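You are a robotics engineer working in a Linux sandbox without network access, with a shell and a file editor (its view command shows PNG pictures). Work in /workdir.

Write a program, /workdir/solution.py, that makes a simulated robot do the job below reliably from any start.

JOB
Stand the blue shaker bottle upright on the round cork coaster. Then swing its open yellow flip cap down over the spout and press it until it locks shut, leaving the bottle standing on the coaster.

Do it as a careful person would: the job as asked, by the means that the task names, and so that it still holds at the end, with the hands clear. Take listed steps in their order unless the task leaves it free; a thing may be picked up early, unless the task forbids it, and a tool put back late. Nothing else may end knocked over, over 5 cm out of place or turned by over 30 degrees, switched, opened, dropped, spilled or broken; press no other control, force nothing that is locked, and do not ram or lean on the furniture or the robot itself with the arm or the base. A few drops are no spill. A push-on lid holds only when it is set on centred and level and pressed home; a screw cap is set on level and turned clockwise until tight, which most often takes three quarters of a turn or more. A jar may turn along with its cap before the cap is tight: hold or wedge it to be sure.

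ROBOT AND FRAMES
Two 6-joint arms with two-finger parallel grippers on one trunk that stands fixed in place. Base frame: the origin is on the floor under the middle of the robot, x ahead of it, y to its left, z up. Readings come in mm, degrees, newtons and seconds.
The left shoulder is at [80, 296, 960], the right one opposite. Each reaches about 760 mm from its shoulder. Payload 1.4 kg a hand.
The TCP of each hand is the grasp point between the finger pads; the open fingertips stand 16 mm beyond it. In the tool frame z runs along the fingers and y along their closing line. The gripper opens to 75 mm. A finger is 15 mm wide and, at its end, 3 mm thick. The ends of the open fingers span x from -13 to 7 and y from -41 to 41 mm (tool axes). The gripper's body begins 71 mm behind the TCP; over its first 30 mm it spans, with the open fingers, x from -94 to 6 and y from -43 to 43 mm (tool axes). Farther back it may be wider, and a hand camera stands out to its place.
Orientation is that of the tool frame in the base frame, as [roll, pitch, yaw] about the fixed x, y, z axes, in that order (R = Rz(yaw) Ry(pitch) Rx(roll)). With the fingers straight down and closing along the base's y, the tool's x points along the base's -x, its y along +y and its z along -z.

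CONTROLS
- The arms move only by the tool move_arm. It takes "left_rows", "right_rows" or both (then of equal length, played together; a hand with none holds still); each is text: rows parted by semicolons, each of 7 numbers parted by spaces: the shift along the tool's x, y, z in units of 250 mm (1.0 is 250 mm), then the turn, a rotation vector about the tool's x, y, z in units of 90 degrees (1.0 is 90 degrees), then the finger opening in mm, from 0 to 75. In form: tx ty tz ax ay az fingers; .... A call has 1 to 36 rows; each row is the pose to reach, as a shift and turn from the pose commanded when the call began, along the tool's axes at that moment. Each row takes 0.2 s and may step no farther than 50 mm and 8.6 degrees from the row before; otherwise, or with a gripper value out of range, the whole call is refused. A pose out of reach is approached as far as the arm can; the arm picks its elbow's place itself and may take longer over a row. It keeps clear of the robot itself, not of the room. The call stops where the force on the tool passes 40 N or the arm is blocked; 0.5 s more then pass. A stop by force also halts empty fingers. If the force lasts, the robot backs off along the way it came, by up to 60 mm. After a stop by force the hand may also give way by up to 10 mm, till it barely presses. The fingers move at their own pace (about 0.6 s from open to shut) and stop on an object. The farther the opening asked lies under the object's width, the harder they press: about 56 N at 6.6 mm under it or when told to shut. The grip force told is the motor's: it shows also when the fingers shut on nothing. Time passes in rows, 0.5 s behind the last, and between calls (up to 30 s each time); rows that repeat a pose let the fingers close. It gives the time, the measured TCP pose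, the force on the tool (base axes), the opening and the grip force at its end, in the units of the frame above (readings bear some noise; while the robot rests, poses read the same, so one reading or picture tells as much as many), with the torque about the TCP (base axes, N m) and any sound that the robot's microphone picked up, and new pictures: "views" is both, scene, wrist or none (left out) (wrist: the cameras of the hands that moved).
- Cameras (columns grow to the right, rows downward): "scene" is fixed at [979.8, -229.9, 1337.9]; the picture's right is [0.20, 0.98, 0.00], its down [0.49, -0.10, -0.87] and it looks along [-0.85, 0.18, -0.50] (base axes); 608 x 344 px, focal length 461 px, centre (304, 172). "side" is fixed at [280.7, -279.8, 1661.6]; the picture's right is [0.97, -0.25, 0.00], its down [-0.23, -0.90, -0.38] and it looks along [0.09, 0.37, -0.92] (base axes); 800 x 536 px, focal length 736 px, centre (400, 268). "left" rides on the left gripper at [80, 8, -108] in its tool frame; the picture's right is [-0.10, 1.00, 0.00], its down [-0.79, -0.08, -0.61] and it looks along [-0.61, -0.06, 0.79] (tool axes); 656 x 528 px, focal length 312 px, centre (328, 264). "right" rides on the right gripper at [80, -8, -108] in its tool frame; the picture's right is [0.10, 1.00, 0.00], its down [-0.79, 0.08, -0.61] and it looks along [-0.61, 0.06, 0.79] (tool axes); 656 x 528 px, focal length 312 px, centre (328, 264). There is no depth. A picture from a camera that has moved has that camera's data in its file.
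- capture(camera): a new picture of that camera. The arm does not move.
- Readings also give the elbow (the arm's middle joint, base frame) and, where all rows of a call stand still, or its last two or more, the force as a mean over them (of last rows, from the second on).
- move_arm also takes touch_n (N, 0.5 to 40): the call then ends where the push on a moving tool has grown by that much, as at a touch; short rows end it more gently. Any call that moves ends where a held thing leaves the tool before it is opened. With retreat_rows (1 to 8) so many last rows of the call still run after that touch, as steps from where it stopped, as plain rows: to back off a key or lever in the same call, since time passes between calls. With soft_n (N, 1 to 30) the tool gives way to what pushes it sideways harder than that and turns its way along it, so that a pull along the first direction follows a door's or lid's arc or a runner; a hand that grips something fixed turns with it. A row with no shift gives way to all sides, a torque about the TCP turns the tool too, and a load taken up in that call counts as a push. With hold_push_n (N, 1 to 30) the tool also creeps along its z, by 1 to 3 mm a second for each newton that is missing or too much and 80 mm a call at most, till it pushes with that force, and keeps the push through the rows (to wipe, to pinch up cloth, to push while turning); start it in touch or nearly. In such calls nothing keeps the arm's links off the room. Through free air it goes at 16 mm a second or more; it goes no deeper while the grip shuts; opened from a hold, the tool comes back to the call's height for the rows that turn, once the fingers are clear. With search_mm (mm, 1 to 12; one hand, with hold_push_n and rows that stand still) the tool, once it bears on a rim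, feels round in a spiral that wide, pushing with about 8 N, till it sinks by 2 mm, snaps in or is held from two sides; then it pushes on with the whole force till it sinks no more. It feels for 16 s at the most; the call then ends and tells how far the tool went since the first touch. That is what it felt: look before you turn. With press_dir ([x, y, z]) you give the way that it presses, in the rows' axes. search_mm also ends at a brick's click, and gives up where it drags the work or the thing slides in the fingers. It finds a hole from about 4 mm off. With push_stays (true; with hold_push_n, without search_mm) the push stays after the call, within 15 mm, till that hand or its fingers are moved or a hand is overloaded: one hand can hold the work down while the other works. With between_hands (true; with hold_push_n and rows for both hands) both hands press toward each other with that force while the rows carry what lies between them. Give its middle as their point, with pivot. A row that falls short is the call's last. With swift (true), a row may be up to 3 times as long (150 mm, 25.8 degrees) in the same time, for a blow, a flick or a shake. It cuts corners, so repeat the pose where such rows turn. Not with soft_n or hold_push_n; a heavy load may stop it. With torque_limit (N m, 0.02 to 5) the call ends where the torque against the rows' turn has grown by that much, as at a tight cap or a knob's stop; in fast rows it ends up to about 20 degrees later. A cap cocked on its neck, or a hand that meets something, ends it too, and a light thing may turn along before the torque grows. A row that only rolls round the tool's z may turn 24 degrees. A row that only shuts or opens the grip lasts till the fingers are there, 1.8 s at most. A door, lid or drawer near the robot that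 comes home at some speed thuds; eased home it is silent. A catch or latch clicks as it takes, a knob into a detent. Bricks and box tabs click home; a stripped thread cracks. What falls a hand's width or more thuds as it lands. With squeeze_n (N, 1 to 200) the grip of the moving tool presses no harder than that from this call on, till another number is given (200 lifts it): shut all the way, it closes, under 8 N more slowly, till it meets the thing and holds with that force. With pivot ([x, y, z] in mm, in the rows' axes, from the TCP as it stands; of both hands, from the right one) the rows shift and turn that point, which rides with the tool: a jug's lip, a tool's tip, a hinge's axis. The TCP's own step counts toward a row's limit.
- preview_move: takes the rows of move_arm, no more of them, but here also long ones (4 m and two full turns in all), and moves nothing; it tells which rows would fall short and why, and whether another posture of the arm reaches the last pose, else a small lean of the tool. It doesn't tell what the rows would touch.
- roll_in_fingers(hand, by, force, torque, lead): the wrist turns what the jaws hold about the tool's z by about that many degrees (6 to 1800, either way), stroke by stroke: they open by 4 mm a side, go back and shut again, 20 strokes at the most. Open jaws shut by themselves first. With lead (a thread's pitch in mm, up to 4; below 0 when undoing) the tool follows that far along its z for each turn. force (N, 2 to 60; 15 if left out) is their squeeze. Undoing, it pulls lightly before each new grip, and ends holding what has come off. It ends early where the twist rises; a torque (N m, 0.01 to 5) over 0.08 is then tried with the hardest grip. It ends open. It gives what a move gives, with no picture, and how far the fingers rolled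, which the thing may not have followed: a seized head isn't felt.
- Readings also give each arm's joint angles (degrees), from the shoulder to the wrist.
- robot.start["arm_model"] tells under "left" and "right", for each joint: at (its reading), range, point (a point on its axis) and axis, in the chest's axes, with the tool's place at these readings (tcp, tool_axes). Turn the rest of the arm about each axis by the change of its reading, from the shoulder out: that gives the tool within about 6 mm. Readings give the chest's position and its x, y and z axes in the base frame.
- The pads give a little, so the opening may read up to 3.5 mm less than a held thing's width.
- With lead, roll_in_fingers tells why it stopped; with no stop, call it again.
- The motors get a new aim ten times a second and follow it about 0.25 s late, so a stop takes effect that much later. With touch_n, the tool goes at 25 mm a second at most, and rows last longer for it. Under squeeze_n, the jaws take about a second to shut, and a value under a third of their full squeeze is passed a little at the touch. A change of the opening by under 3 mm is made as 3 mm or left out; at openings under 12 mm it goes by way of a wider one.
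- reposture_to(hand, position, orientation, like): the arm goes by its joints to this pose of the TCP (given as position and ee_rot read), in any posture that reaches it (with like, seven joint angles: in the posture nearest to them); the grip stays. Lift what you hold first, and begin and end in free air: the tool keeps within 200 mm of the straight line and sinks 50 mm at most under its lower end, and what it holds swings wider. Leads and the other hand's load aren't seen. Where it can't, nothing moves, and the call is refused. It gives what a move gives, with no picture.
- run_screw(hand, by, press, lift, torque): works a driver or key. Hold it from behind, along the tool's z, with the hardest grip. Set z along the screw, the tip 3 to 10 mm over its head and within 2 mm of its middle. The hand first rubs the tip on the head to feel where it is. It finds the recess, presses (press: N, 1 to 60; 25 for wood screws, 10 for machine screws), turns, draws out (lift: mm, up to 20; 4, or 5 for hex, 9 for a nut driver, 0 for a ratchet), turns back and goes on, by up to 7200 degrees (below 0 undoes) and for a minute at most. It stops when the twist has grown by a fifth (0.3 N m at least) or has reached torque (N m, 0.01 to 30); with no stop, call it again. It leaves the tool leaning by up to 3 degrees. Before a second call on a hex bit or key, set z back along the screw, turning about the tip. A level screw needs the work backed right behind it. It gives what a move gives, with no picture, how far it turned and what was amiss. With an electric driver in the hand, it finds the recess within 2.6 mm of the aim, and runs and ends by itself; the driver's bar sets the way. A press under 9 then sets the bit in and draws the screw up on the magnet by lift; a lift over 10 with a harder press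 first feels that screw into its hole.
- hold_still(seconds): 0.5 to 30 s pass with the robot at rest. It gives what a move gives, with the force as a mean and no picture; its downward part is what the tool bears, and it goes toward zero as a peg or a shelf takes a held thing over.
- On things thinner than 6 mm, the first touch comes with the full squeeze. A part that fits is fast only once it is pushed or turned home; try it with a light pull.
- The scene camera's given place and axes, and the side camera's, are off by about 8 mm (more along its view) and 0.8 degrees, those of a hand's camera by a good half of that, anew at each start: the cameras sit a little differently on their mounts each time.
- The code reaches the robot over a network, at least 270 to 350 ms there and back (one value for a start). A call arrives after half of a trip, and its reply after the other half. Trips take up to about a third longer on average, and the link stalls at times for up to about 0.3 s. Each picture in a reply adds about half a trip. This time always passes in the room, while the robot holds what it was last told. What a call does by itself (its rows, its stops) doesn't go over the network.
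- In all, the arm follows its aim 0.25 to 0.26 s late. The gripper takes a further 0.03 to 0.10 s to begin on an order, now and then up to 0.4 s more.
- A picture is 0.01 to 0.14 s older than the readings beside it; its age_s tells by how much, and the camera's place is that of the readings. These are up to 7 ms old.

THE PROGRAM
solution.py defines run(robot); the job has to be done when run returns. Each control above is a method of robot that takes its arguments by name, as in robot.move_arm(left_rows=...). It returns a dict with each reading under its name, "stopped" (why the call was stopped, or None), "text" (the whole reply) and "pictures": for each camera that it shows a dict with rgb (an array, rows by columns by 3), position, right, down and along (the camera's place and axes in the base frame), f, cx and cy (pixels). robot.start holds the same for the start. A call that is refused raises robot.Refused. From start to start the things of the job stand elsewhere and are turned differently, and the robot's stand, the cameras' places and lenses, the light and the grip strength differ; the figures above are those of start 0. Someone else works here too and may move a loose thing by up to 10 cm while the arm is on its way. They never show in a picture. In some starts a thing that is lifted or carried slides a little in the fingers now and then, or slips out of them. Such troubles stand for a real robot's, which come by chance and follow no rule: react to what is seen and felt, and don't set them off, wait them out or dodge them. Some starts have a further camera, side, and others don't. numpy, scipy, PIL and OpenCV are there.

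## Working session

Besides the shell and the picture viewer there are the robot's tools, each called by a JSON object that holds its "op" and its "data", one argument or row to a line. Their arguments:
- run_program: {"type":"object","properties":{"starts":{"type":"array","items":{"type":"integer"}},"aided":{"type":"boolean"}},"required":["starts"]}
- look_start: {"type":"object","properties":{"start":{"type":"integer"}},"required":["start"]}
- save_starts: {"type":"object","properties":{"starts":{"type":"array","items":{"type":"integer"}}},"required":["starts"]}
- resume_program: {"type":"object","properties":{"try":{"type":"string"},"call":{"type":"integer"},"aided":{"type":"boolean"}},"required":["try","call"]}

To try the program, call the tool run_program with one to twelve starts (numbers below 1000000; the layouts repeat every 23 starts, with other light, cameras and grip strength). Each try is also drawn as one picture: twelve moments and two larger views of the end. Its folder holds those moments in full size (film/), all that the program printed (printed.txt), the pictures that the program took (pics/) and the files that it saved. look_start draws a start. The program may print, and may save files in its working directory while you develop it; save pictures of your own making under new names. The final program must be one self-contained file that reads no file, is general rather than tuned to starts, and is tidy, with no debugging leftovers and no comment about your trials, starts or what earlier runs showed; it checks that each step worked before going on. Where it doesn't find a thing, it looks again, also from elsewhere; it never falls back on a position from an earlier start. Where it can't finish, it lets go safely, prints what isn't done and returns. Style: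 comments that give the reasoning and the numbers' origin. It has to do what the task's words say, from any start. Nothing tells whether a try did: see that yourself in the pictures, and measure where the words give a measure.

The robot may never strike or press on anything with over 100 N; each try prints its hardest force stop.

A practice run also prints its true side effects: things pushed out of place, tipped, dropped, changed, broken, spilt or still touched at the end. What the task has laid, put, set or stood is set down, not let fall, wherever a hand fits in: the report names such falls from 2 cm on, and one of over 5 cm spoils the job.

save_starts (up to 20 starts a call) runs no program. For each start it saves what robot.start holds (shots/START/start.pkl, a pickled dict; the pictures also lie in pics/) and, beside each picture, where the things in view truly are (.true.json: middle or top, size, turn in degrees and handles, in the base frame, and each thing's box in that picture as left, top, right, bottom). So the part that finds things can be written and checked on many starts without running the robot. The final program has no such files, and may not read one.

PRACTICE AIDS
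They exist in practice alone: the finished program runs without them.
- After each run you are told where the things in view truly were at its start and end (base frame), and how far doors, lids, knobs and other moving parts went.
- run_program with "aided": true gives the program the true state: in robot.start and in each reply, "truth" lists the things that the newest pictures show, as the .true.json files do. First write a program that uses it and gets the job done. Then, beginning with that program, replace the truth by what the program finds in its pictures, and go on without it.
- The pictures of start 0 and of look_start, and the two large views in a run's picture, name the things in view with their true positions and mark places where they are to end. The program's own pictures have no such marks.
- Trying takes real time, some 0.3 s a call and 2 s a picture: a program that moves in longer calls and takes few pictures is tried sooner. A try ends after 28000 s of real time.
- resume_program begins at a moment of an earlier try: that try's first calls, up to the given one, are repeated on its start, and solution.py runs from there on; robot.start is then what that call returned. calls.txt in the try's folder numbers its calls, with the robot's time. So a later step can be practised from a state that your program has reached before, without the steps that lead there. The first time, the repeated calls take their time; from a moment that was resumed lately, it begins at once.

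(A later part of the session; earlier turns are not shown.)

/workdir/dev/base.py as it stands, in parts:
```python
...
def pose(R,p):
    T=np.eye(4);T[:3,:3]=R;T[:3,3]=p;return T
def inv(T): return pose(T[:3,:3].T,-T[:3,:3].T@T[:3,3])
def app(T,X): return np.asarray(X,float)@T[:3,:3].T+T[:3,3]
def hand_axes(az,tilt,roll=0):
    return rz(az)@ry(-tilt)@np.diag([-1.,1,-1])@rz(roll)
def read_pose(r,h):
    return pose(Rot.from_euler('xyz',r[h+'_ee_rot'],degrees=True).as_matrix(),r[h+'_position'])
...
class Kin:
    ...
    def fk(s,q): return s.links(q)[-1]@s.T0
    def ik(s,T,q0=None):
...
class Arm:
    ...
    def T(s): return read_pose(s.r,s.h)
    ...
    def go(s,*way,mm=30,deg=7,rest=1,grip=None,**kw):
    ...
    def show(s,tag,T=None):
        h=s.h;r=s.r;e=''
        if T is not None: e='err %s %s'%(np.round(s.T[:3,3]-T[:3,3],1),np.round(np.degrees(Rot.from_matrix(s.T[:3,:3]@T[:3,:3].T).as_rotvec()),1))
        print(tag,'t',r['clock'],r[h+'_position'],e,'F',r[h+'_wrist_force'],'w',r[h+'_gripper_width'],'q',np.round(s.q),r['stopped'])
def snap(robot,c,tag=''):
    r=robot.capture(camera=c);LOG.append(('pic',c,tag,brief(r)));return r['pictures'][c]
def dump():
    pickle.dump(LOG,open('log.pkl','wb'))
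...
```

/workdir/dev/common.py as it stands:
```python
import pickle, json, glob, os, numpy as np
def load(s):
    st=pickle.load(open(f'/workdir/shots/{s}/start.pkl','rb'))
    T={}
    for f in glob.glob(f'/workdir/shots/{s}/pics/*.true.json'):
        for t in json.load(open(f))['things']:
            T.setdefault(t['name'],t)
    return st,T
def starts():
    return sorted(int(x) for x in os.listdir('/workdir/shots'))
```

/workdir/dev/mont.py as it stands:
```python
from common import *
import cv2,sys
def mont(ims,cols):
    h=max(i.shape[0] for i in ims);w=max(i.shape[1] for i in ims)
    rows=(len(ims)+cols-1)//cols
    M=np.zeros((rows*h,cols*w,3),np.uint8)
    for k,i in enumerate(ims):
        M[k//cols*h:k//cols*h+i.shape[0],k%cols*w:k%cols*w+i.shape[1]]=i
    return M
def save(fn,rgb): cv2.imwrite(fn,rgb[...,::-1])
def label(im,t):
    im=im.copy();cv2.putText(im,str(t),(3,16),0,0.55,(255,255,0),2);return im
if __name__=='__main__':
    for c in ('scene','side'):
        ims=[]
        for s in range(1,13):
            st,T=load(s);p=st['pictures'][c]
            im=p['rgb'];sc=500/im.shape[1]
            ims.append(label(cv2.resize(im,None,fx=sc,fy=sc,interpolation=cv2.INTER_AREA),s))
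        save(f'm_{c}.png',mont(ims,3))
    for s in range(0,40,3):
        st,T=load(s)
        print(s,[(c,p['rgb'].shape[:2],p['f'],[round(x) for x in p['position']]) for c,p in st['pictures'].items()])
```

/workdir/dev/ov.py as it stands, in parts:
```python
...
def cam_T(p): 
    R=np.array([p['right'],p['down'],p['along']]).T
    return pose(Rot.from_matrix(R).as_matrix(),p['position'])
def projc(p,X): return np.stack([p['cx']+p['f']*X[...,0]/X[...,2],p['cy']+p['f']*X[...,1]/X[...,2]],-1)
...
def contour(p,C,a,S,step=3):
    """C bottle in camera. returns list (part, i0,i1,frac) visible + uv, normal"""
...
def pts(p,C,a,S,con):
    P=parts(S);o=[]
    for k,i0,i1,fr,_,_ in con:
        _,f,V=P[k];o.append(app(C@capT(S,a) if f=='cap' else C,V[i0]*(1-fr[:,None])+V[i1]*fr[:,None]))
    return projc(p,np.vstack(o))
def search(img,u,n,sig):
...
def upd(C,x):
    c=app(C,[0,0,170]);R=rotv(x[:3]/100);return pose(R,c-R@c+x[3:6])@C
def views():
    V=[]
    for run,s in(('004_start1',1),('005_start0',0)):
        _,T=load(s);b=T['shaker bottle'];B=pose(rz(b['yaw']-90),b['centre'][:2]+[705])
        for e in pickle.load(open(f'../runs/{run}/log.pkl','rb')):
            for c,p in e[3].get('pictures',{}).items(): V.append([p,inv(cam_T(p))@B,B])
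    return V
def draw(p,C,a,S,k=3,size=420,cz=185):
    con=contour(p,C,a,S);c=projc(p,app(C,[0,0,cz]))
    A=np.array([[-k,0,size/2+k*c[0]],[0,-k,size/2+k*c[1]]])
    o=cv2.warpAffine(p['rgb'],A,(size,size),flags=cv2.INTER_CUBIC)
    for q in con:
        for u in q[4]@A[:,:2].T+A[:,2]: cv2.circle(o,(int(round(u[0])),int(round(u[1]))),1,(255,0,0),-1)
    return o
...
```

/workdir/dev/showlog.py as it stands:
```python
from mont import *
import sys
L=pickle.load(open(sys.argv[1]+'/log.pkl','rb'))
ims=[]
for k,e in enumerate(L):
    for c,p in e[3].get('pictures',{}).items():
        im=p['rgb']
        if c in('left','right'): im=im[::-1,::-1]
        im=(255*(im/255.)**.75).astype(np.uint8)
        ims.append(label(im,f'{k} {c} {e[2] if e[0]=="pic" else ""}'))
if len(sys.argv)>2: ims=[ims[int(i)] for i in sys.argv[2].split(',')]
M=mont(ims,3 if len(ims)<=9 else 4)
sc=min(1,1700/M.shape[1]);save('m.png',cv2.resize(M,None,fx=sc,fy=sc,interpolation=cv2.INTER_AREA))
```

View /workdir/dev/m.png

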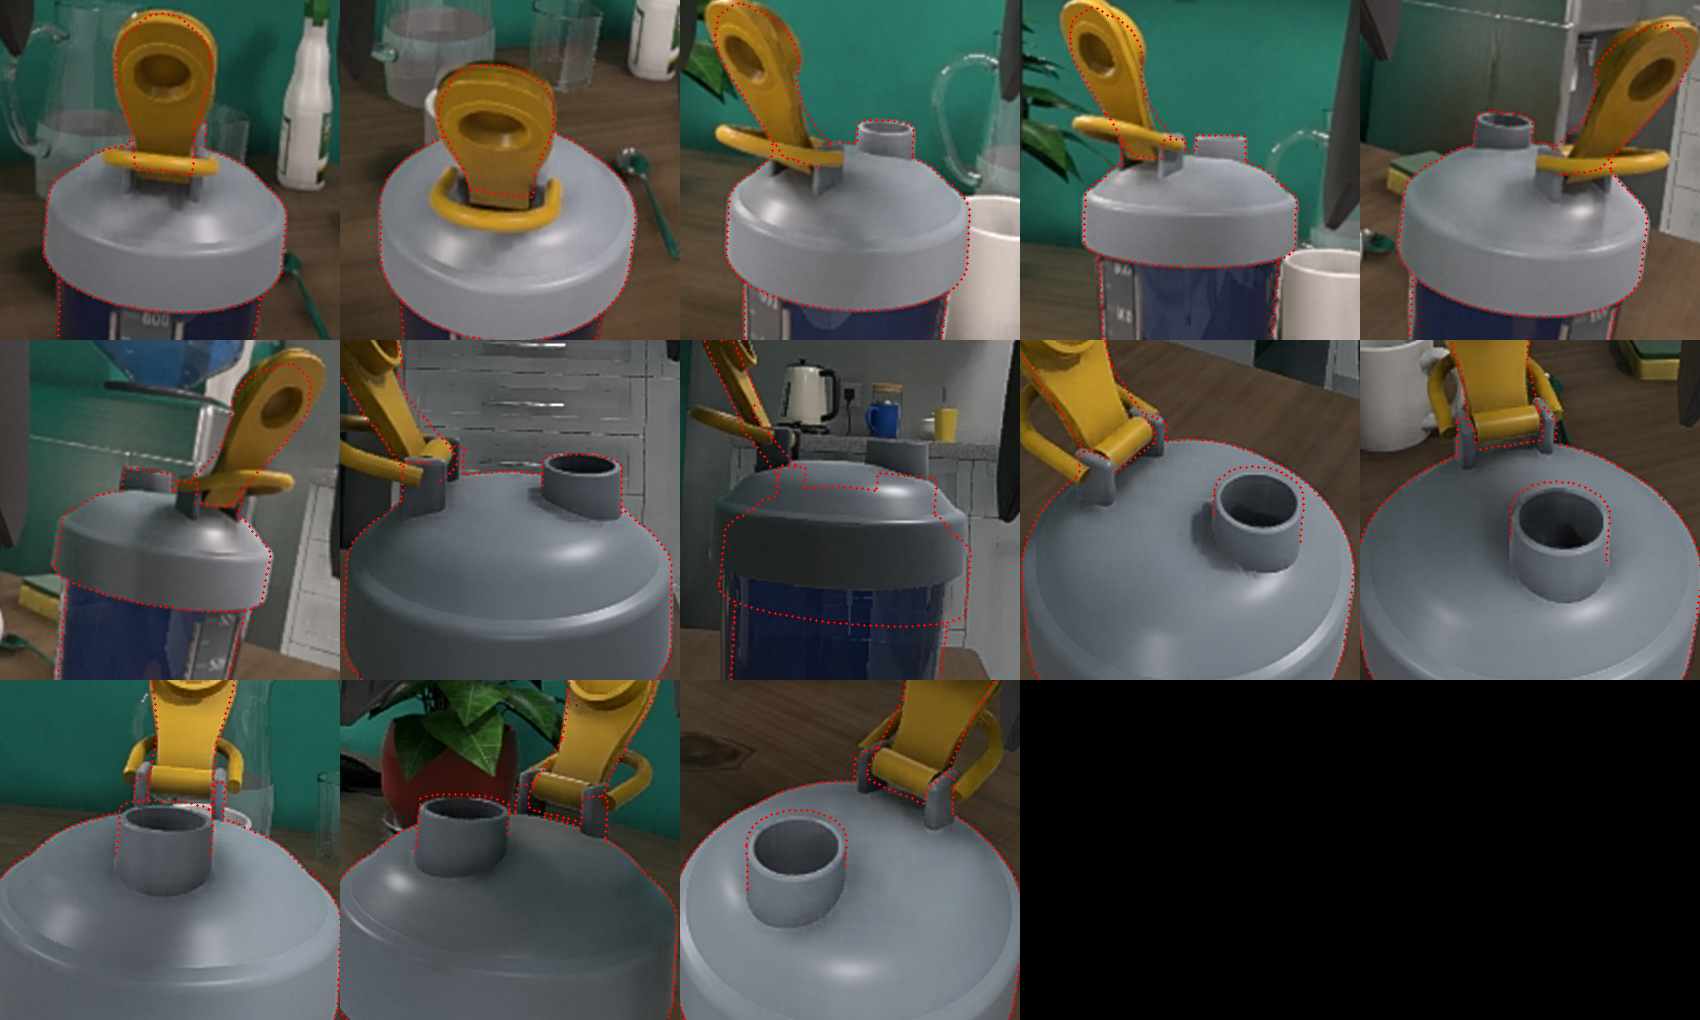

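```bash
cd /workdir/dev; cat > model.py <<'E'
from base import *
from scipy.spatial import ConvexHull
SH=dict(rf=33.,cf=4.,rt=42.,rl=48.5,zl=151.,zs=174.,rc=45.,zc=178.,z1=186.,z2=191.5,z3=194.,sx=22.5,sr=12.,sz=200.,
        hx=-25.1,hz=196.,cu=47.5,cr=16.5,ct=70.,tr=12.,w0=4.,w1=10.,wt=7.,rr=14.5,rw=-1.,nw=10.5,nu=22.,n0=1.,n1=7.,lw=20.,ll=33.,lr=2.6,gy=13.,l0=17.5,la=100.)
def ring(r,z,n=32,x=0):
    a=np.arange(n)*2*np.pi/n;r=r*(1+np.pi**2/n**2/3)
    return np.c_[x+r*np.cos(a),r*np.sin(a),np.full(n,float(z))]
def box(x,y,z): return np.array([[a,b,c] for a in x for b in y for c in z],float)
OCT=np.array([[np.cos(a)*np.cos(b),np.sin(a)*np.cos(b),np.sin(b)] for a in np.arange(6)*np.pi/3 for b in(-.55,.55)]+[[0,0,1],[0,0,-1]])*1.06
def parts(S):
    g=type('S',(),S)
    P=[]
    P.append(('blue','body',np.vstack([ring(g.rf-g.cf,0),ring(g.rf,g.cf),ring(g.rt,g.zl+1)])))
    P.append(('grey','body',np.vstack([ring(g.rl-.6,g.zl),ring(g.rl,g.zl+1),ring(g.rl,g.zs),ring(g.rc,g.zc)])))
    P.append(('grey','body',np.vstack([ring(g.rc-1,g.zc-.5),ring(35,g.z1),ring(22,g.z2),ring(8,g.z3)])))
    P.append(('grey','body',np.vstack([ring(g.sr,180,20,g.sx),ring(g.sr,g.sz,20,g.sx)])))
    for s in(-1,1): P.append(('grey','body',box((g.hx-5,g.hx+5),(s*(g.gy-1.7),s*(g.gy+1.7)),(185,g.hz+3))))
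    neck=box((g.nu,),(-g.nw,g.nw),(g.w0,g.w1))
    P.append(('yellow','cap',np.vstack([ring(g.cr,g.w0,20,g.cu),ring(g.cr-1,g.w1,20,g.cu),ring(g.tr,g.w0,16,g.ct-g.tr),ring(g.tr,g.wt,16,g.ct-g.tr),neck])))
    P.append(('yellow','cap',np.vstack([ring(g.rr,g.rw,20,g.cu),ring(g.rr,g.w0+1,20,g.cu)])))
    P.append(('yellow','cap',np.vstack([neck+[2,0,0],box((-2,),(-g.nw,g.nw),(g.n0,g.n1))])))
    bar=ring(4,0,10)
    P.append(('yellow','cap',np.vstack([np.c_[bar[:,0],np.full(10,s*g.nw),bar[:,1]] for s in(-1,1)])))
    half=[(0,g.l0),(g.ll*.5,g.lw),(g.ll*.82,g.lw*.75),(g.ll,g.lw*.27)]
    path=half+[(a,-b) for a,b in half[::-1]];e=np.array([np.cos(np.radians(270-g.la)),0,np.sin(np.radians(270-g.la))])
    path=[np.array([g.hx,b,g.hz])+a*e for a,b in path]
    for a,b in zip(path,path[1:]): P.append(('yellow','body',np.vstack([a+OCT*g.lr,b+OCT*g.lr])))
    return P
E
cat > shape.py <<'E'
from ov import *
from scipy.optimize import least_squares
np.set_printoptions(suppress=True,precision=1)
V=views();S=dict(SH)
for v,C in zip(V,pickle.load(open('poses.pkl','rb'))): v[1]=C
dark=V.pop(7)
p,C,B=dark;c=app(C,[0,0,170]);dark[1]=pose(np.eye(3),C[:3,:3]@[0,0,13])@C;V.append(dark)
free=[k for k in S if k not in('rl','zl','hx','hz','cf')]
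imgs=[cv2.GaussianBlur(v[0]['rgb'].astype(np.float32),(0,0),.6) for v in V]
for sig in(4,3,3,2,2,1.5,1.5,1,1,1):
    N=len(free)+6*len(V);H=np.zeros((N,N));g=np.zeros(N);rs=[]
    for i,(v,img) in enumerate(zip(V,imgs)):
        p,C,B=v;con=contour(p,C,120,S,2);u=np.vstack([c[4] for c in con]);n=np.vstack([c[5] for c in con]);t,w=search(img,u,n,sig)
        J=np.zeros((len(u),N))
        for j,k in enumerate(free): J[:,j]=((pts(p,C,120,{**S,k:S[k]+.1},con)-u)*n).sum(1)/.1
        for j in range(6): J[:,len(free)+6*i+j]=((pts(p,upd(C,np.eye(6)[j]*.1),120,S,con)-u)*n).sum(1)/.1
        w=w/(1+(t/(sig*.6))**2);H+=J.T@(J*w[:,None]);g+=J.T@(w*t);rs.append(np.median(np.abs(t[w>0])))
    x=np.linalg.solve(H+np.diag([2.]*len(free)+[.05]*6*len(V)),g)
    for j,k in enumerate(free): S[k]+=x[j]
    for i,v in enumerate(V): v[1]=upd(v[1],x[len(free)+6*i:][:6])
print(np.round(rs,2).tolist());print({k:round(float(v),1) for k,v in S.items()})
for p,C,B in V:
    E=(B@inv(C))@inv(cam_T(p));print('cam true-read: rot',np.degrees(Rot.from_matrix(E[:3,:3]).as_rotvec()),'pos',(B@inv(C))[:3,3]-p['position'],'spout seen err',app(cam_T(p)@C,[22,0,200])-app(B,[22,0,200]))
pickle.dump((S,[v[1] for v in V]),open('shape.pkl','wb'))
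save('m.png',mont([draw(V[i][0],V[i][1],120,S,k=k,size=400,cz=cz) for i,k,cz in((0,3,215),(2,3,215),(3,1.7,125),(5,3,215),(6,2,215),(8,2,215),(10,2,215),(12,1.3,140))],4))
E
python3 shape.py
```

```text
[0.3, 0.35, 0.31, 0.37, 0.37, 0.38, 0.4, 0.26, 0.3, 0.3, 0.27, 0.3, 0.57]
{'rf': 32.7, 'cf': 4.0, 'rt': 42.5, 'rl': 48.5, 'zl': 151.0, 'zs': 171.6, 'rc': 47.4, 'zc': 173.6, 'z1': 184.2, 'z2': 188.8, 'z3': 190.5, 'sx': 21.7, 'sr': 12.1, 'sz': 198.1, 'hx': -25.1, 'hz': 196.0, 'cu': 46.3, 'cr': 17.2, 'ct': 68.7, 'tr': 11.6, 'w0': 3.6, 'w1': 8.5, 'wt': 4.8, 'rr': 13.9, 'rw': -3.6, 'nw': 9.7, 'nu': 16.1, 'n0': 1.1, 'n1': 8.2, 'lw': 18.0, 'll': 30.8, 'lr': 2.6, 'gy': 12.5, 'l0': 16.9, 'la': 103.1}
cam true-read: rot [-1.1  1.   1.3] pos [-3.3 -9.  -8.4] spout seen err [ 6.8  4.6 15. ]
cam true-read: rot [-1.4  1.9  1.4] pos [-1.8 -7.7 -0.3] spout seen err [7.6 5.5 9.3]
cam true-read: rot [ 1.1  1.5 -1. ] pos [-7.1 -1.5 -6.1] spout seen err [4.9 2.7 5.3]
cam true-read: rot [ 1.   1.7 -1.6] pos [-10.4   1.4  -3.7] spout seen err [3.6 2.8 4.2]
cam true-read: rot [-3.5  2.3  1.8] pos [-5.  -9.2 -7.5] spout seen err [ 4.9  4.9 12.7]
cam true-read: rot [-3.6  2.4  1.3] pos [ -4.3 -10.4  -8.2] spout seen err [ 2.4  4.3 14.2]
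cam true-read: rot [ 0.4 -1.5  3.4] pos [ -8.5 -18.9  -0.6] spout seen err [-1.4 10.5 -2.1]
cam true-read: rot [ 1.5 -1.3  2.5] pos [  0.9 -15.3  -0.3] spout seen err [-5.6  6.8 -1.1]
cam true-read: rot [ 1.6 -1.1  0.5] pos [ 6.  -4.1 -2.1] spout seen err [-7.7  0.4 -1.3]
cam true-read: rot [ 2.1 -0.9  0. ] pos [4.4 0.3 2. ] spout seen err [-5.1 -2.  -8.3]
cam true-read: rot [ 2.  -0.1 -1.6] pos [-1.6  5.   2.2] spout seen err [-3.2 -6.3 -8.3]
cam true-read: rot [ 1.9 -0.3 -2.5] pos [-2.7  3.5 -2.2] spout seen err [-3.3 -6.6 -1.9]
cam true-read: rot [ -0.9  -1.4 -11.1] pos [34.5 24.9 -4.6] spout seen err [ 4.2  4.6 -2.4]
```

View /workdir/dev/m.png

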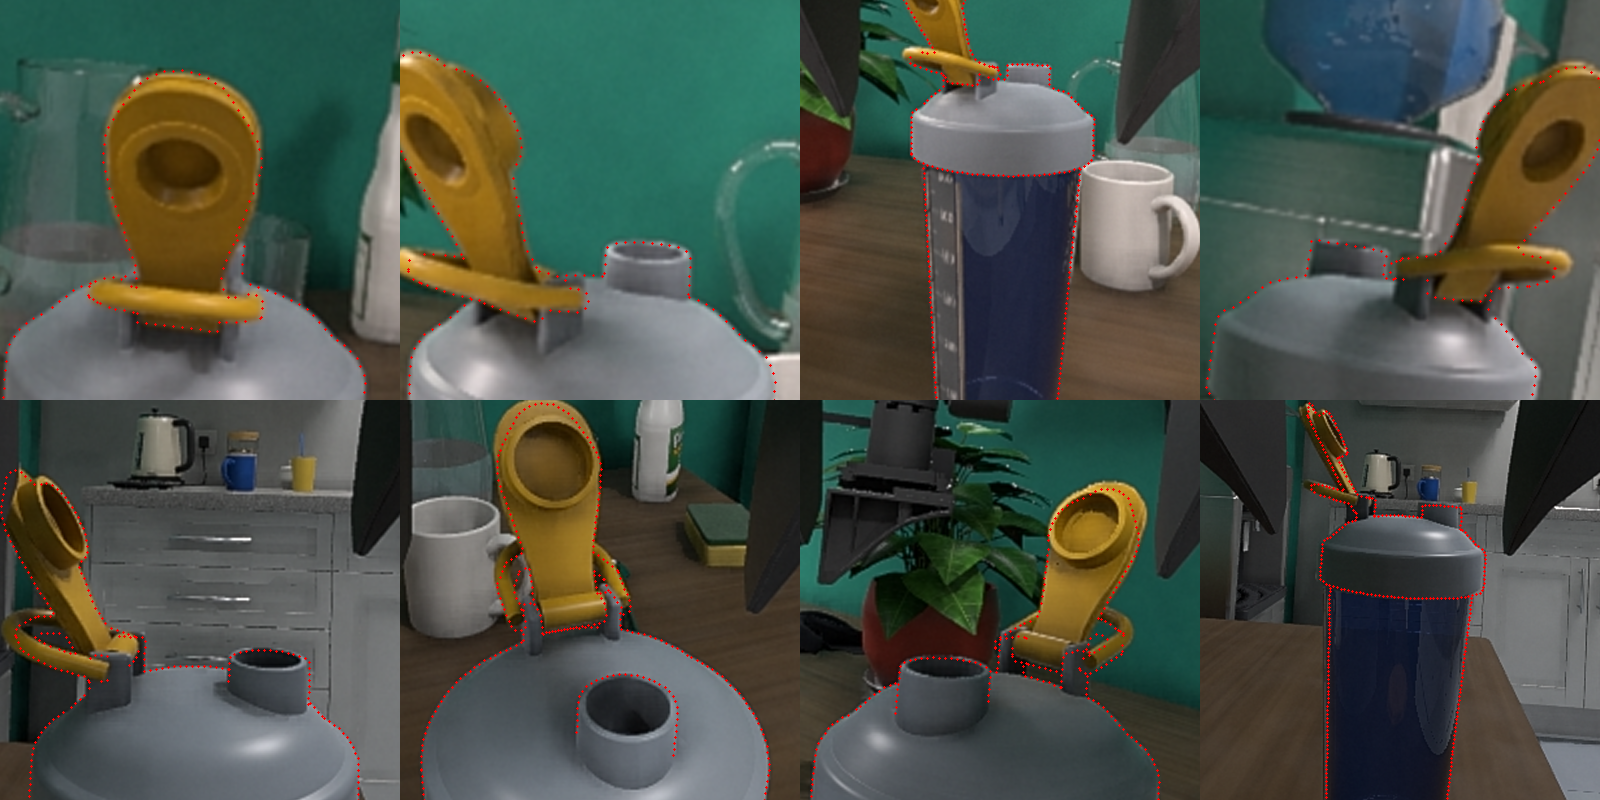

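```bash
cd /workdir/dev; sed -i 's/la=100\./la=109./' model.py; sed -i 's/^print(np.round(rs/V=V[:12];print(np.round(rs/; s/^for p,C,B in V:/for p,C,B in []:/; s/,(12,1.3,140))/,(11,2,215))/' shape.py; python3 shape.py; python3 - <<'E'
from base import *
from common import *
np.set_printoptions(suppress=True,precision=2,linewidth=160)
for run,s in(('004_start1',1),('005_start0',0)):
    st,_=load(s);k=Kin(st,'right');Tm=read_pose(st,'right');Tc=Tm.copy();qp=k.at
    for e in pickle.load(open(f'../runs/{run}/log.pkl','rb')):
        if e[0]!='move': continue
        Tc=Tc@inv(Tm)@e[2];Tm=read_pose(e[3],'right');q=np.array(e[3]['right_joint angles'])[[0,1,3,4,5,6]]
        qc=k.ik(Tc,q);print('dq',(q-qp).round(0),'meas-cmd',q-qc,'fk err',(k.fk(q)-Tm)[:3,3]);qp=q
E
cat > ex3.py <<'E'
def run(robot):
    np.set_printoptions(suppress=True,precision=2,linewidth=160)
    try:
        a=Arm(robot,'right');l=Arm(robot,'left')
        P=l.T.copy();P[:3,3]+=[-40,0,60]
        G=pose(hand_axes(-70,40),[230,210,1040]);print(l.kin.ik(G,l.q));l.go(P,G,rest=2);l.show('left',G)
        P=a.T.copy();P[:3,3]+=[-30,-30,120]
        G=pose(hand_axes(20,60),[330,-30,1000]);G=pose(hand_axes(40,60),[330,-10,1000]);print(a.kin.ik(G,a.q));a.go(P,G,rest=2);a.show('right',G)
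        snap(robot,'left','side of right hand')
        G=pose(hand_axes(10,60),[450,-230,1000]);a.go(G)
        for w in(75,50,30,10,0):
            a.go(a.T,grip=w,rest=4);a.show(w);snap(robot,'right',w)
        for d in[(0,0,-2)]*8+[(0,0,2)]*10+[(2,0,0)]*6+[(-2,0,0)]*6+[(0,2,0)]*5+[(0,-2,0)]*5:
            G=a.T.copy();G[:3,3]+=d;p=a.T[:3,3];a.go(G,rest=1);print(d,a.T[:3,3]-p,a.r['right_wrist_force'],a.q)
    finally: dump()
E
cat base.py ex3.py > ../solution.py
```

```text
[0.31, 0.3, 0.29, 0.35, 0.41, 0.35, 0.39, 0.29, 0.31, 0.27, 0.27, 0.32, 0.59]
{'rf': 32.7, 'cf': 4.0, 'rt': 42.5, 'rl': 48.5, 'zl': 151.0, 'zs': 171.6, 'rc': 47.4, 'zc': 173.5, 'z1': 184.2, 'z2': 188.7, 'z3': 190.4, 'sx': 21.5, 'sr': 12.1, 'sz': 198.0, 'hx': -25.1, 'hz': 196.0, 'cu': 45.7, 'cr': 17.1, 'ct': 69.2, 'tr': 10.3, 'w0': 3.1, 'w1': 8.3, 'wt': 4.8, 'rr': 14.2, 'rw': -3.3, 'nw': 9.6, 'nu': 15.6, 'n0': 3.0, 'n1': 8.2, 'lw': 18.3, 'll': 30.5, 'lr': 2.4, 'gy': 12.6, 'l0': 17.0, 'la': 108.0}
dq [-5. -9. -9. 19.  0. -4.] meas-cmd [ 0.35  0.25  1.24 -0.71  0.15  0.46] fk err [ 0.32 -0.13  0.19]
dq [ 24.  -6.  21. -67.  -0.   4.] meas-cmd [-0.15 -1.02 -0.01  0.39 -0.34  0.16] fk err [ 0.25 -0.44  0.77]
dq [  0.  22. -41.  35.   0.   0.] meas-cmd [-0.23 -0.9   1.17 -0.71 -0.37 -0.01] fk err [-0.31 -0.1  -0.6 ]
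dq [-17.  -2.  12.  -8. -39. -44.] meas-cmd [ 0.06 -0.75  0.49 -0.56  0.52  0.54] fk err [0.12 0.25 0.03]
dq [-4.  0. 10. -5. -3. -6.] meas-cmd [ 0.25  0.94 -0.19 -0.03  0.6   0.49] fk err [ 0.03 -0.42  0.05]
dq [ 40.   3. -18.  12.  85. 102.] meas-cmd [-0.17  0.09 -0.7   0.32 -0.47 -0.02] fk err [ 0.26 -0.32 -0.06]
dq [ 4.  0. 11. -5.  2.  5.] meas-cmd [-0.3   0.76 -0.25 -0.18 -0.58 -0.46] fk err [ 0.26 -0.39 -0.22]
dq [ -5.  -8. -15.  24.   0.  -5.] meas-cmd [-0.04  0.82  0.14 -0.14  0.11  0.06] fk err [ 0.4  -0.36 -0.06]
dq [ 48.  12.   0. -18.  55.  91.] meas-cmd [-0.17 -0.22 -1.51  1.05 -0.52  0.08] fk err [ 0.09 -0.19 -0.2 ]
dq [ 7.  5.  4.  2.  0. 12.] meas-cmd [ 0.21 -0.13 -0.64  0.3  -0.14  0.47] fk err [0.05 0.01 0.46]
dq [-23. -13.  -2. -13. -33. -56.] meas-cmd [-0.08  0.09 -1.02  0.64  0.31  0.08] fk err [ 0.01 -0.14 -0.07]
dq [ -6.  -5.  11. -14. -22. -42.] meas-cmd [0.16 0.26 0.08 0.24 0.39 0.42] fk err [-0.15 -0.41 -0.23]
dq [-14. -17.  32. -35. -31. -25.] meas-cmd [ 0.12 -0.19 -0.7   0.52  0.24  0.34] fk err [-0.13 -0.09 -0.11]
dq [ -8.  26. -37.  49. -22. -52.] meas-cmd [-0.   -0.46 -0.79  0.46  0.29  0.4 ] fk err [ 0.3  -0.4   0.15]
dq [ 14.   5. -17.  11.  25.  11.] meas-cmd [-0.22  0.12 -0.17  0.43 -0.54 -0.38] fk err [ 0.32 -0.43  0.13]
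```

{"op": "run_program", "data": {
  "starts": [2]
}}

```text
start 2: the program ran to its end; ended at 76 s after 54 calls; force stops 0; side effects: none; picture: runs/006_start2/film.png
truly, at the start (base frame, mm): shaker bottle middle [704.0, -129.0, 789.0], turned -59.0 degrees; coaster middle [371.0, 120.0, 708.0], turned 84.0 degrees; flip cap middle [745.0, -104.0, 930.0], turned to 120.0 degrees (shut 0.0, open 140.0); pothos in a red pot middle [512.0, 425.0, 884.0], turned -45.0 degrees; plant saucer middle [520.0, 435.0, 714.0], turned -45.0 degrees; first walnut drawer middle [139.0, 258.0, 622.0], slid to 0.0 (shut 0.0, open 270.0); second walnut drawer middle [575.0, -177.0, 622.0], slid to 0.0 (shut 0.0, open 270.0); shaker lid middle [704.0, -129.0, 881.0], turned -59.0 degrees; dark cloth middle [358.0, 637.0, 721.0], its own corners [[330.0, 637.0, 706.0], [334.0, 561.0, 721.0], [474.0, 602.0, 706.0], [372.0, 707.0, 706.0]], 37% lying open; carry loop middle [743.0, -105.0, 907.0], turned to 80.0 degrees (shut 0.0, open 95.0)
truly, at the end (base frame, mm): shaker bottle middle [704.0, -129.0, 789.0], turned -59.0 degrees; coaster middle [371.0, 120.0, 708.0], turned 84.0 degrees; flip cap middle [745.0, -104.0, 930.0], turned to 120.0 degrees (shut 0.0, open 140.0); shaker lid middle [704.0, -129.0, 881.0], turned -59.0 degrees; carry loop middle [743.0, -105.0, 907.0], turned to 80.0 degrees (shut 0.0, open 95.0); second walnut drawer middle [575.0, -177.0, 622.0], slid to 0.0 (shut 0.0, open 270.0); first walnut drawer middle [139.0, 258.0, 622.0], slid to 0.0 (shut 0.0, open 270.0); pothos in a red pot middle [512.0, 425.0, 884.0], turned -45.0 degrees
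truly, parts that move: flip cap turns from 0 (shut) to 140 (open) degrees: 120 at the start, 120 to 120 on the way, 120 at the end; first walnut drawer slides from 0 (shut) to 270 (open) mm: 0 at the start, 0 to 0 on the way, 0 at the end; second walnut drawer slides from 0 (shut) to 270 (open) mm: 0 at the start, 0 to 0 on the way, 0 at the end; carry loop turns from 0 (shut) to 95 (open) degrees: 80 at the start, 80 to 80 on the way, 80 at the end
 -10.5 132.2  -1.9  91.3   0. ]
(0, 0, 2) [-1.1  0.  -0.6] [-0.3, 0.1, -1.3] [ 10.8 -10.5 132.2  -1.6  91.3   0. ]
(0, 0, 2) [-0.7  0.3 -0.6] [-0.3, 0.4, -2.5] [ 10.9 -10.5 132.   -1.   91.3   0. ]
(0, 0, 2) [-0.1 -0.7  0.7] [0.5, 1.1, -2.8] [ 10.8 -10.6 131.8  -0.6  91.3   0. ]
(0, 0, 2) [0.3 0.1 2.9] [0.0, 0.1, -2.7] [ 10.8 -10.8 131.3   0.   91.3   0. ]
(0, 0, 2) [1.1 0.1 2.9] [0.2, -0.4, -2.1] [ 10.8 -10.8 130.7   0.4  91.3   0. ]
(0, 0, 2) [-0.5  0.2  1.2] [-1.0, 0.7, -3.2] [ 10.8 -10.9 130.5   1.   91.3   0. ]
(0, 0, 2) [ 0.  -0.2  1.5] [-0.6, 0.4, -2.6] [ 10.8 -10.9 130.    1.6  91.3   0. ]
(0, 0, 2) [0.1 0.1 1.1] [-0.1, 0.0, -2.7] [ 10.8 -10.9 129.8   1.9  91.3   0. ]
(2, 0, 0) [ 2.  -0.2  3.7] [-0.8, 0.1, -2.1] [ 10.7 -10.9 129.2   2.   91.3   0. ]
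(2, 0, 0) [1.4 0.1 2.5] [-3.5, 0.9, -1.5] [ 10.7 -10.9 128.8   2.   91.3   0. ]
(2, 0, 0) [ 1.7 -0.1  0.7] [-2.2, 0.4, 0.4] [ 10.4 -10.6 128.5   2.   90.8  -0.2]
(2, 0, 0) [ 0.9 -0.3 -1.1] [-6.4, 0.4, -3.2] [ 10.4 -10.2 128.3   2.   90.7  -0.2]
(2, 0, 0) [ 1.6  0.  -0.3] [-4.2, 0.5, -1.8] [ 10.3  -9.8 127.9   2.   90.7  -0.2]
(2, 0, 0) [ 1.9  0.2 -1. ] [-3.6, 0.3, -2.3] [ 10.3  -9.2 127.5   2.   90.7  -0.2]
(-2, 0, 0) [-0.1  0.   0.1] [-0.5, 0.8, -1.2] [ 10.3  -9.2 127.6   2.   90.7  -0.2]
(-2, 0, 0) [-0.1  0.4  0.2] [1.4, -0.1, 0.1] [ 10.3  -9.3 127.6   2.   90.7  -0.2]
(-2, 0, 0) [-0.7 -0.4  2.3] [3.5, 1.4, 0.8] [ 10.3  -9.8 127.8   2.   90.7  -0.2]
(-2, 0, 0) [-1.6  0.1  0.1] [3.2, 1.5, 0.9] [ 10.4 -10.1 128.    2.   90.7  -0.2]
(-2, 0, 0) [-1.9  0.   2. ] [3.2, 0.3, 1.0] [ 10.4 -10.8 128.4   2.1  90.7  -0.2]
(-2, 0, 0) [-2.1 -0.1 -1.4] [3.4, -0.2, 1.4] [ 10.5 -11.2 128.9   2.   90.8  -0.2]
(0, 2, 0) [-0.3  1.2 -0.2] [3.1, -0.1, 0.1] [ 10.7 -11.2 128.9   2.1  90.8  -0.2]
(0, 2, 0) [-0.4  2.9  0. ] [1.5, -1.0, 0.5] [ 11.2 -11.2 128.9   2.1  91.1  -0.2]
(0, 2, 0) [-0.7  2.1 -0.1] [1.3, -0.8, 0.2] [ 11.6 -11.2 128.9   2.1  91.4   0. ]
(0, 2, 0) [-0.3  2.4  0.1] [0.8, -1.0, 0.9] [ 12.1 -11.2 128.9   2.1  91.9   0.2]
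(0, 2, 0) [-0.6  2.   0. ] [-1.0, -0.1, -0.4] [ 12.6 -11.2 128.9   2.1  92.3   0.4]
(0, -2, 0) [ 0.3 -1.3 -0.1] [-0.5, 0.2, -0.4] [ 12.4 -11.2 128.9   2.1  92.2   0.4]
(0, -2, 0) [ 0.4 -1.9  0.2] [1.3, 1.0, 0.1] [ 12.1 -11.2 128.9   2.1  92.1   0.4]
(0, -2, 0) [ 0.6 -2.5  0.1] [1.7, 2.1, -0.7] [ 11.6 -11.2 128.9   2.1  91.9   0.3]
(0, -2, 0) [ 0.1 -1.8  0.3] [2.1, 1.8, 0.1] [ 11.2 -11.3 128.9   2.1  91.6   0.2]
(0, -2, 0) [ 0.1 -1.8 -0.1] [2.4, 0.9, 0.0] [ 10.8 -11.3 128.9   2.1  91.2   0. ]
```

```bash
cd /workdir/dev; ls; head -32 ../runs/006_start2/printed.txt; python3 showlog.py ../runs/006_start2
```

```text
base.py
common.py
cr2.py
crops.py
ex1.py
ex2.py
ex3.py
m.png
m_scene.png
m_side.png
model.py
mont.py
ov.py
poses.pkl
shape.pkl
shape.py
showlog.py
[  8.4  -32.03 117.15  73.11  55.57 -54.79]
left t 4.2 [229.9, 211.2, 1036.6] err [-0.1  1.2 -3.4] [0.5 0.5 0.5] F [-0.2, 0.9, -2.7] w 74.9 q [  8. -32. 118.  73.  56. -54.] None
[ 50.12 -11.68 129.17   2.89  98.76   5.1 ]
right t 8.6 [328.6, -10.4, 1005.8] err [-1.4 -0.4  5.8] [ 0.6  0.1 -0. ] F [0.7, -0.7, 1.6] w 74.9 q [ 50. -12. 129.   4.  98.   6.] None
75 t 14.0 [448.2, -229.5, 991.9]  F [-3.3, -1.0, -1.0] w 74.9 q [ 11. -12. 130.   2.  91.   0.] None
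50 t 16.7 [449.9, -229.0, 993.4]  F [-3.2, -0.3, -1.6] w 49.9 q [ 11. -11. 130.   2.  91.   0.] None
30 t 19.3 [450.0, -228.5, 994.0]  F [-2.4, -0.5, -0.1] w 30.1 q [ 11. -11. 130.   2.  91.   0.] None
10 t 21.9 [450.0, -228.2, 994.0]  F [-1.2, -0.6, -0.5] w 9.9 q [ 11. -11. 130.   2.  91.   0.] None
0 t 24.6 [450.1, -228.7, 994.1]  F [-1.2, 0.2, -0.2] w 0.0 q [ 11. -11. 130.   2.  91.   0.] None
(0, 0, -2) [ 1.1 -0.3  1. ] [-0.6, 0.6, 1.4] [ 10.9 -11.3 130.1   1.4  91.3   0. ]
(0, 0, -2) [0.5 0.  0.5] [0.1, 0.1, 2.1] [ 10.9 -11.3 130.1   1.2  91.3   0. ]
(0, 0, -2) [-0.3  0.5 -1.3] [-0.2, 0.0, 2.9] [ 10.9 -11.3 130.5   0.6  91.3   0. ]
(0, 0, -2) [ 0.4 -0.4 -1.2] [-0.9, 0.3, 1.7] [ 10.8 -11.2 130.8   0.1  91.3   0. ]
(0, 0, -2) [-0.1 -0.1 -1.9] [-0.5, 0.8, 2.9] [ 10.8 -11.2 131.2  -0.3  91.3   0. ]
(0, 0, -2) [ 0.1 -0.2 -2.8] [-0.1, -0.7, 2.3] [ 10.8 -11.  131.7  -1.   91.3   0. ]
(0, 0, -2) [-0.5 -0.2 -2. ] [-2.0, 0.2, 2.2] [ 10.8 -10.9 132.1  -1.5  91.3   0. ]
(0, 0, -2) [ 1.   0.5 -2.3] [0.7, 0.9, 2.0] [ 10.8 -10.5 132.2  -2.   91.3   0. ]
(0, 0, 2) [-0.1  0.1  0. ] [-0.8, -0.3, 0.1] [ 10.8 -10.5 132.2  -2.   91.3   0. ]
(0, 0, 2) [-0.1 -0.3 -0.1] [0.7, -0.1, -1.3] [ 10.8 -10.5 132.2  -1.9  91.3   0. ]
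(0, 0, 2) [-1.1  0.  -0.6] [-0.3, 0.1, -1.3] [ 10.8 -10.5 132.2  -1.6  91.3   0. ]
(0, 0, 2) [-0.7  0.3 -0.6] [-0.3, 0.4, -2.5] [ 10.9 -10.5 132.   -1.   91.3   0. ]
(0, 0, 2) [-0.1 -0.7  0.7] [0.5, 1.1, -2.8] [ 10.8 -10.6 131.8  -0.6  91.3   0. ]
(0, 0, 2) [0.3 0.1 2.9] [0.0, 0.1, -2.7] [ 10.8 -10.8 131.3   0.   91.3   0. ]
(0, 0, 2) [1.1 0.1 2.9] [0.2, -0.4, -2.1] [ 10.8 -10.8 130.7   0.4  91.3   0. ]
(0, 0, 2) [-0.5  0.2  1.2] [-1.0, 0.7, -3.2] [ 10.8 -10.9 130.5   1.   91.3   0. ]
(0, 0, 2) [ 0.  -0.2  1.5] [-0.6, 0.4, -2.6] [ 10.8 -10.9 130.    1.6  91.3   0. ]
(0, 0, 2) [0.1 0.1 1.1] [-0.1, 0.0, -2.7] [ 10.8 -10.9 129.8   1.9  91.3   0. ]
(2, 0, 0) [ 2.  -0.2  3.7] [-0.8, 0.1, -2.1] [ 10.7 -10.9 129.2   2.   91.3   0. ]
(2, 0, 0) [1.4 0.1 2.5] [-3.5, 0.9, -1.5] [ 10.7 -10.9 128.8   2.   91.3   0. ]
(2, 0, 0) [ 1.7 -0.1  0.7] [-2.2, 0.4, 0.4] [ 10.4 -10.6 128.5   2.   90.8  -0.2]
(2, 0, 0) [ 0.9 -0.3 -1.1] [-6.4, 0.4, -3.2] [ 10.4 -10.2 128.3   2.   90.7  -0.2]
(2, 0, 0) [ 1.6  0.  -0.3] [-4.2, 0.5, -1.8] [ 10.3  -9.8 127.9   2.   90.7  -0.2]
```

View /workdir/dev/m.png

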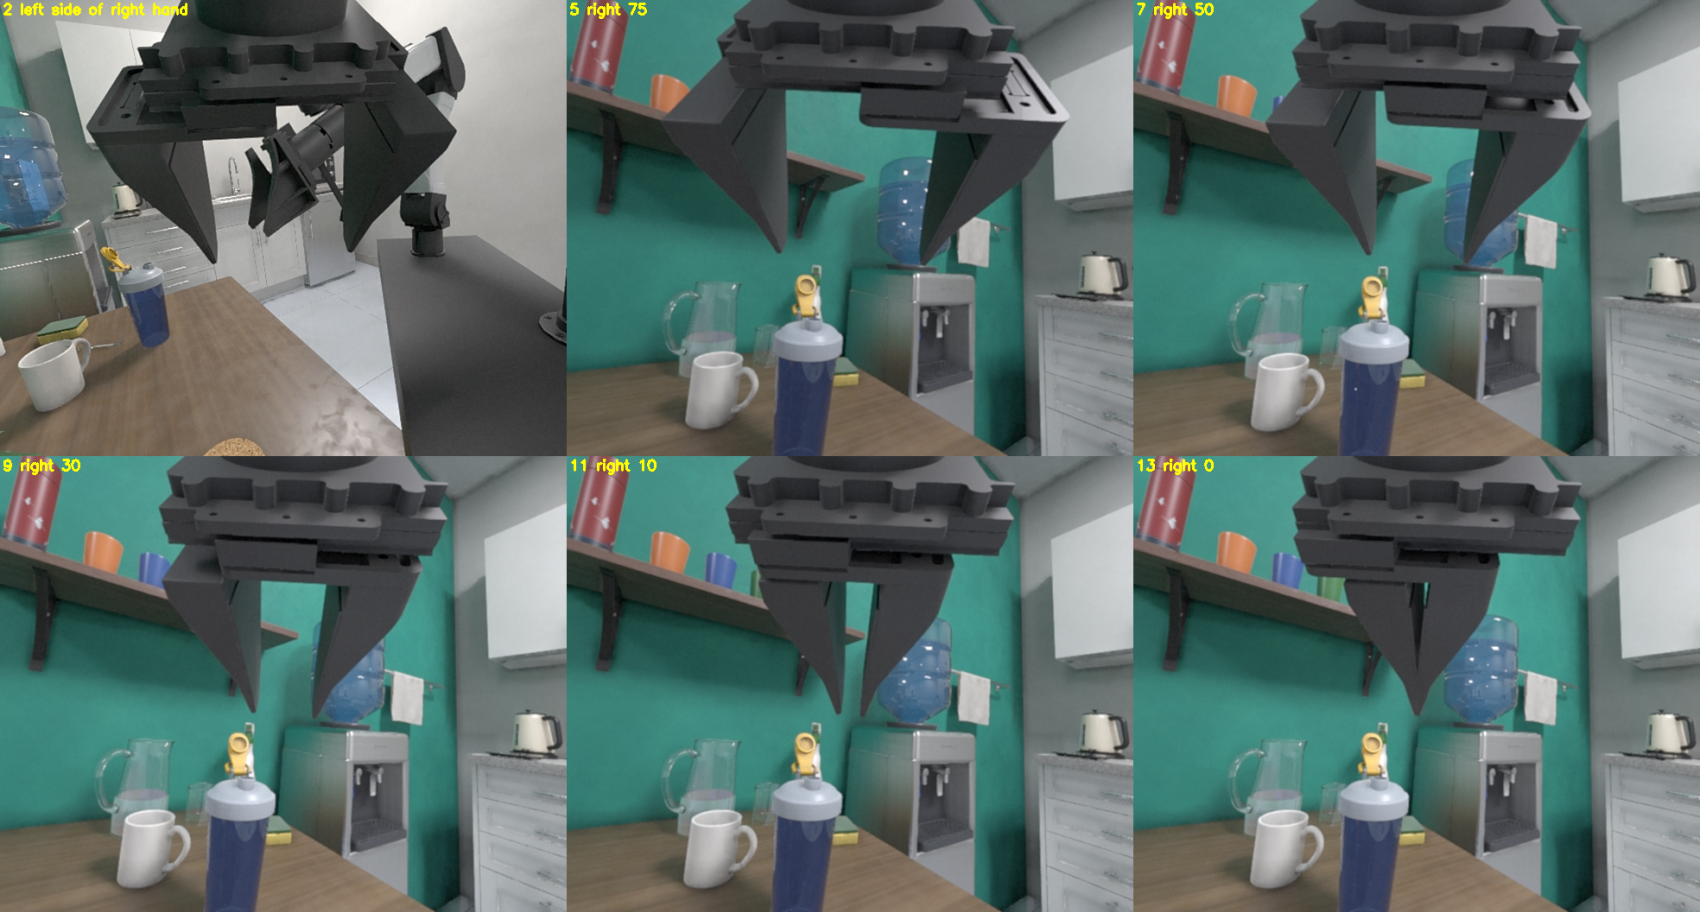

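```bash
cd /workdir/dev; cat > fing.py <<'E'
from ov import *
np.set_printoptions(suppress=True,precision=1,linewidth=160)
L=pickle.load(open('../runs/006_start2/log.pkl','rb'))
ims=[]
for k in (5,9,13):
    r=L[k][3];p=r['pictures']['right'];w=r['right_gripper_width']
    TC=inv(read_pose(r,'right'))@cam_T(p)
    if k==5: print(TC[:3,3],np.round(TC[:3,:3].T,4).tolist())
    K=3;x0,y0=190,205
    o=cv2.resize(p['rgb'][y0:y0+170,x0:x0+260],None,fx=K,fy=K,interpolation=cv2.INTER_CUBIC)
    o=(255*(o/255.)**.6).astype(np.uint8)
    for s in(-1,1):
        for X,c in (([6,0,16],(255,0,0)),([0,0,16],(0,255,0)),([-6,0,16],(0,0,255)),([6,0,0],(255,0,0)),([6,0,-20],(255,0,0)),([6,0,-40],(255,0,0)),([-13,0,0],(0,0,255))):
            u=(projc(p,app(inv(TC),np.array(X)+[0,s*w/2,0]))-[x0,y0]+.5)*K-.5
            cv2.circle(o,tuple(int(round(a)) for a in u),2,c,-1)
    ims.append(o)
p=L[2][3]['pictures']['left'];o=cv2.resize(p['rgb'][::-1,::-1][115:285,220:480],None,fx=3,fy=3,interpolation=cv2.INTER_CUBIC);ims.append((255*(o/255.)**.5).astype(np.uint8))
save('m.png',mont(ims,2))
E
python3 fing.py
```

```text
Traceback (most recent call last):
  File "/workdir/dev/fing.py", line 6, in <module>
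    r=L[k][3];p=r['pictures']['right'];w=r['right_gripper_width']
                                         ~^^^^^^^^^^^^^^^^^^^^^^^
KeyError: 'right_gripper_width'
```

View /workdir/dev/m.png

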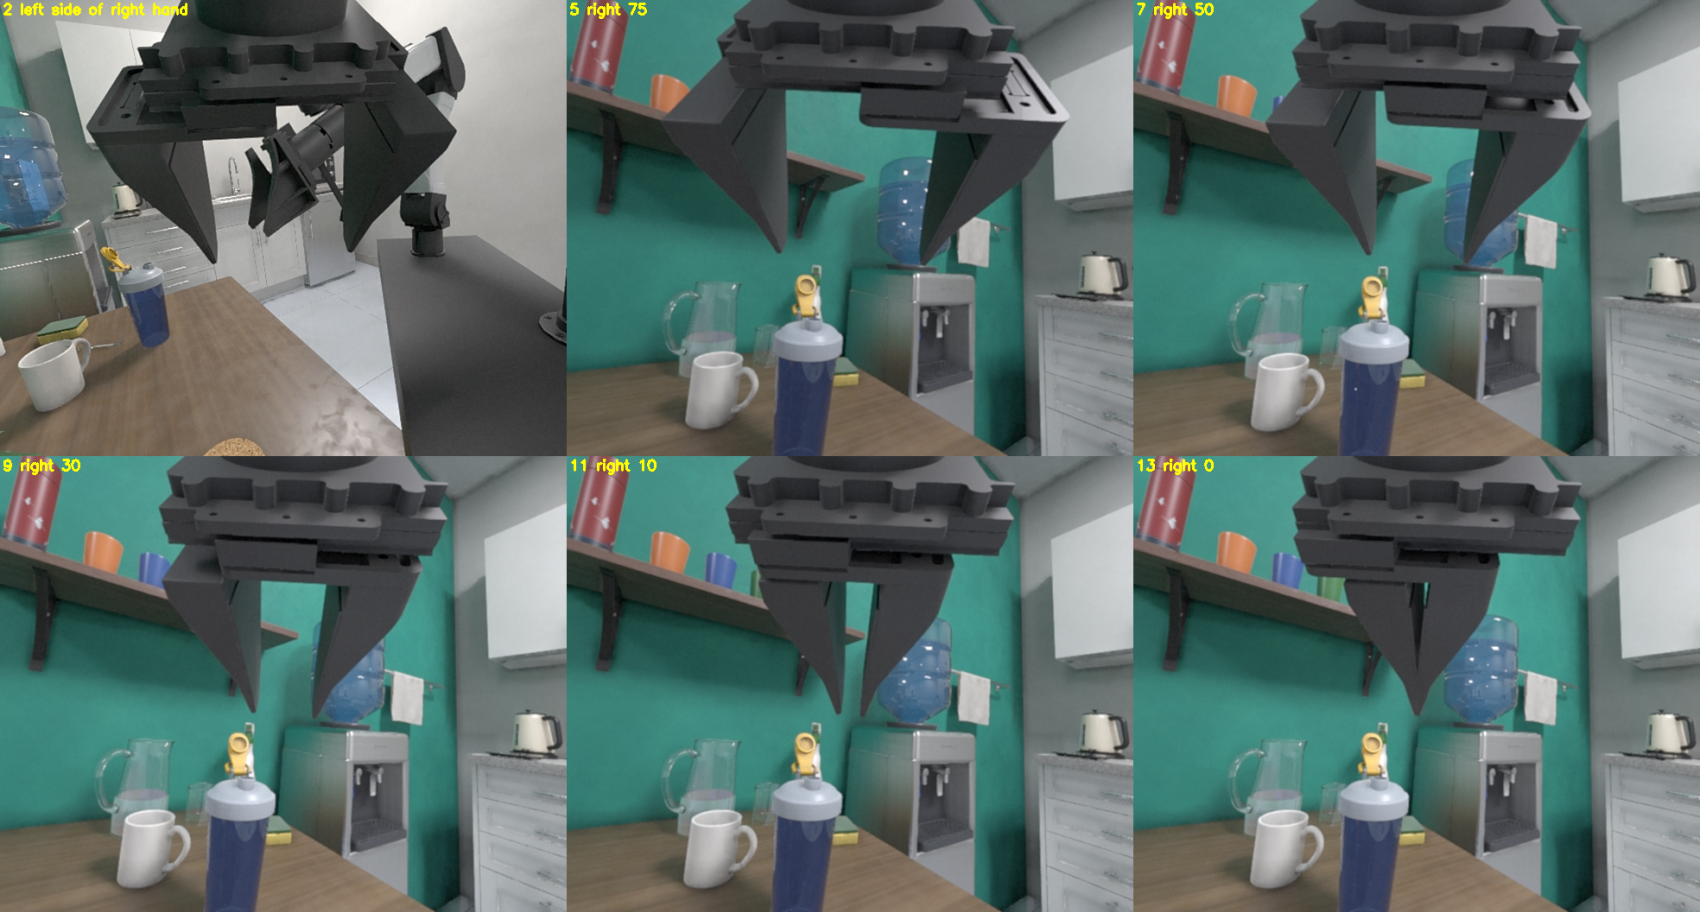

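```bash
cd /workdir/dev; sed -i "s/r=L\[k\]\[3\];p=r\['pictures'\]\['right'\];/r=L[k-1][3];p=L[k][3]['pictures']['right'];print(list(L[k][3]));/" fing.py; python3 fing.py
```

```text
['stopped', 'text', 'taken', 'pictures']
[  81.    -7.9 -108.7] [[0.0969, 0.9953, 0.0003], [-0.7873, 0.0769, -0.6117], [-0.6088, 0.059, 0.7911]]
['stopped', 'text', 'taken', 'pictures']
['stopped', 'text', 'taken', 'pictures']
```

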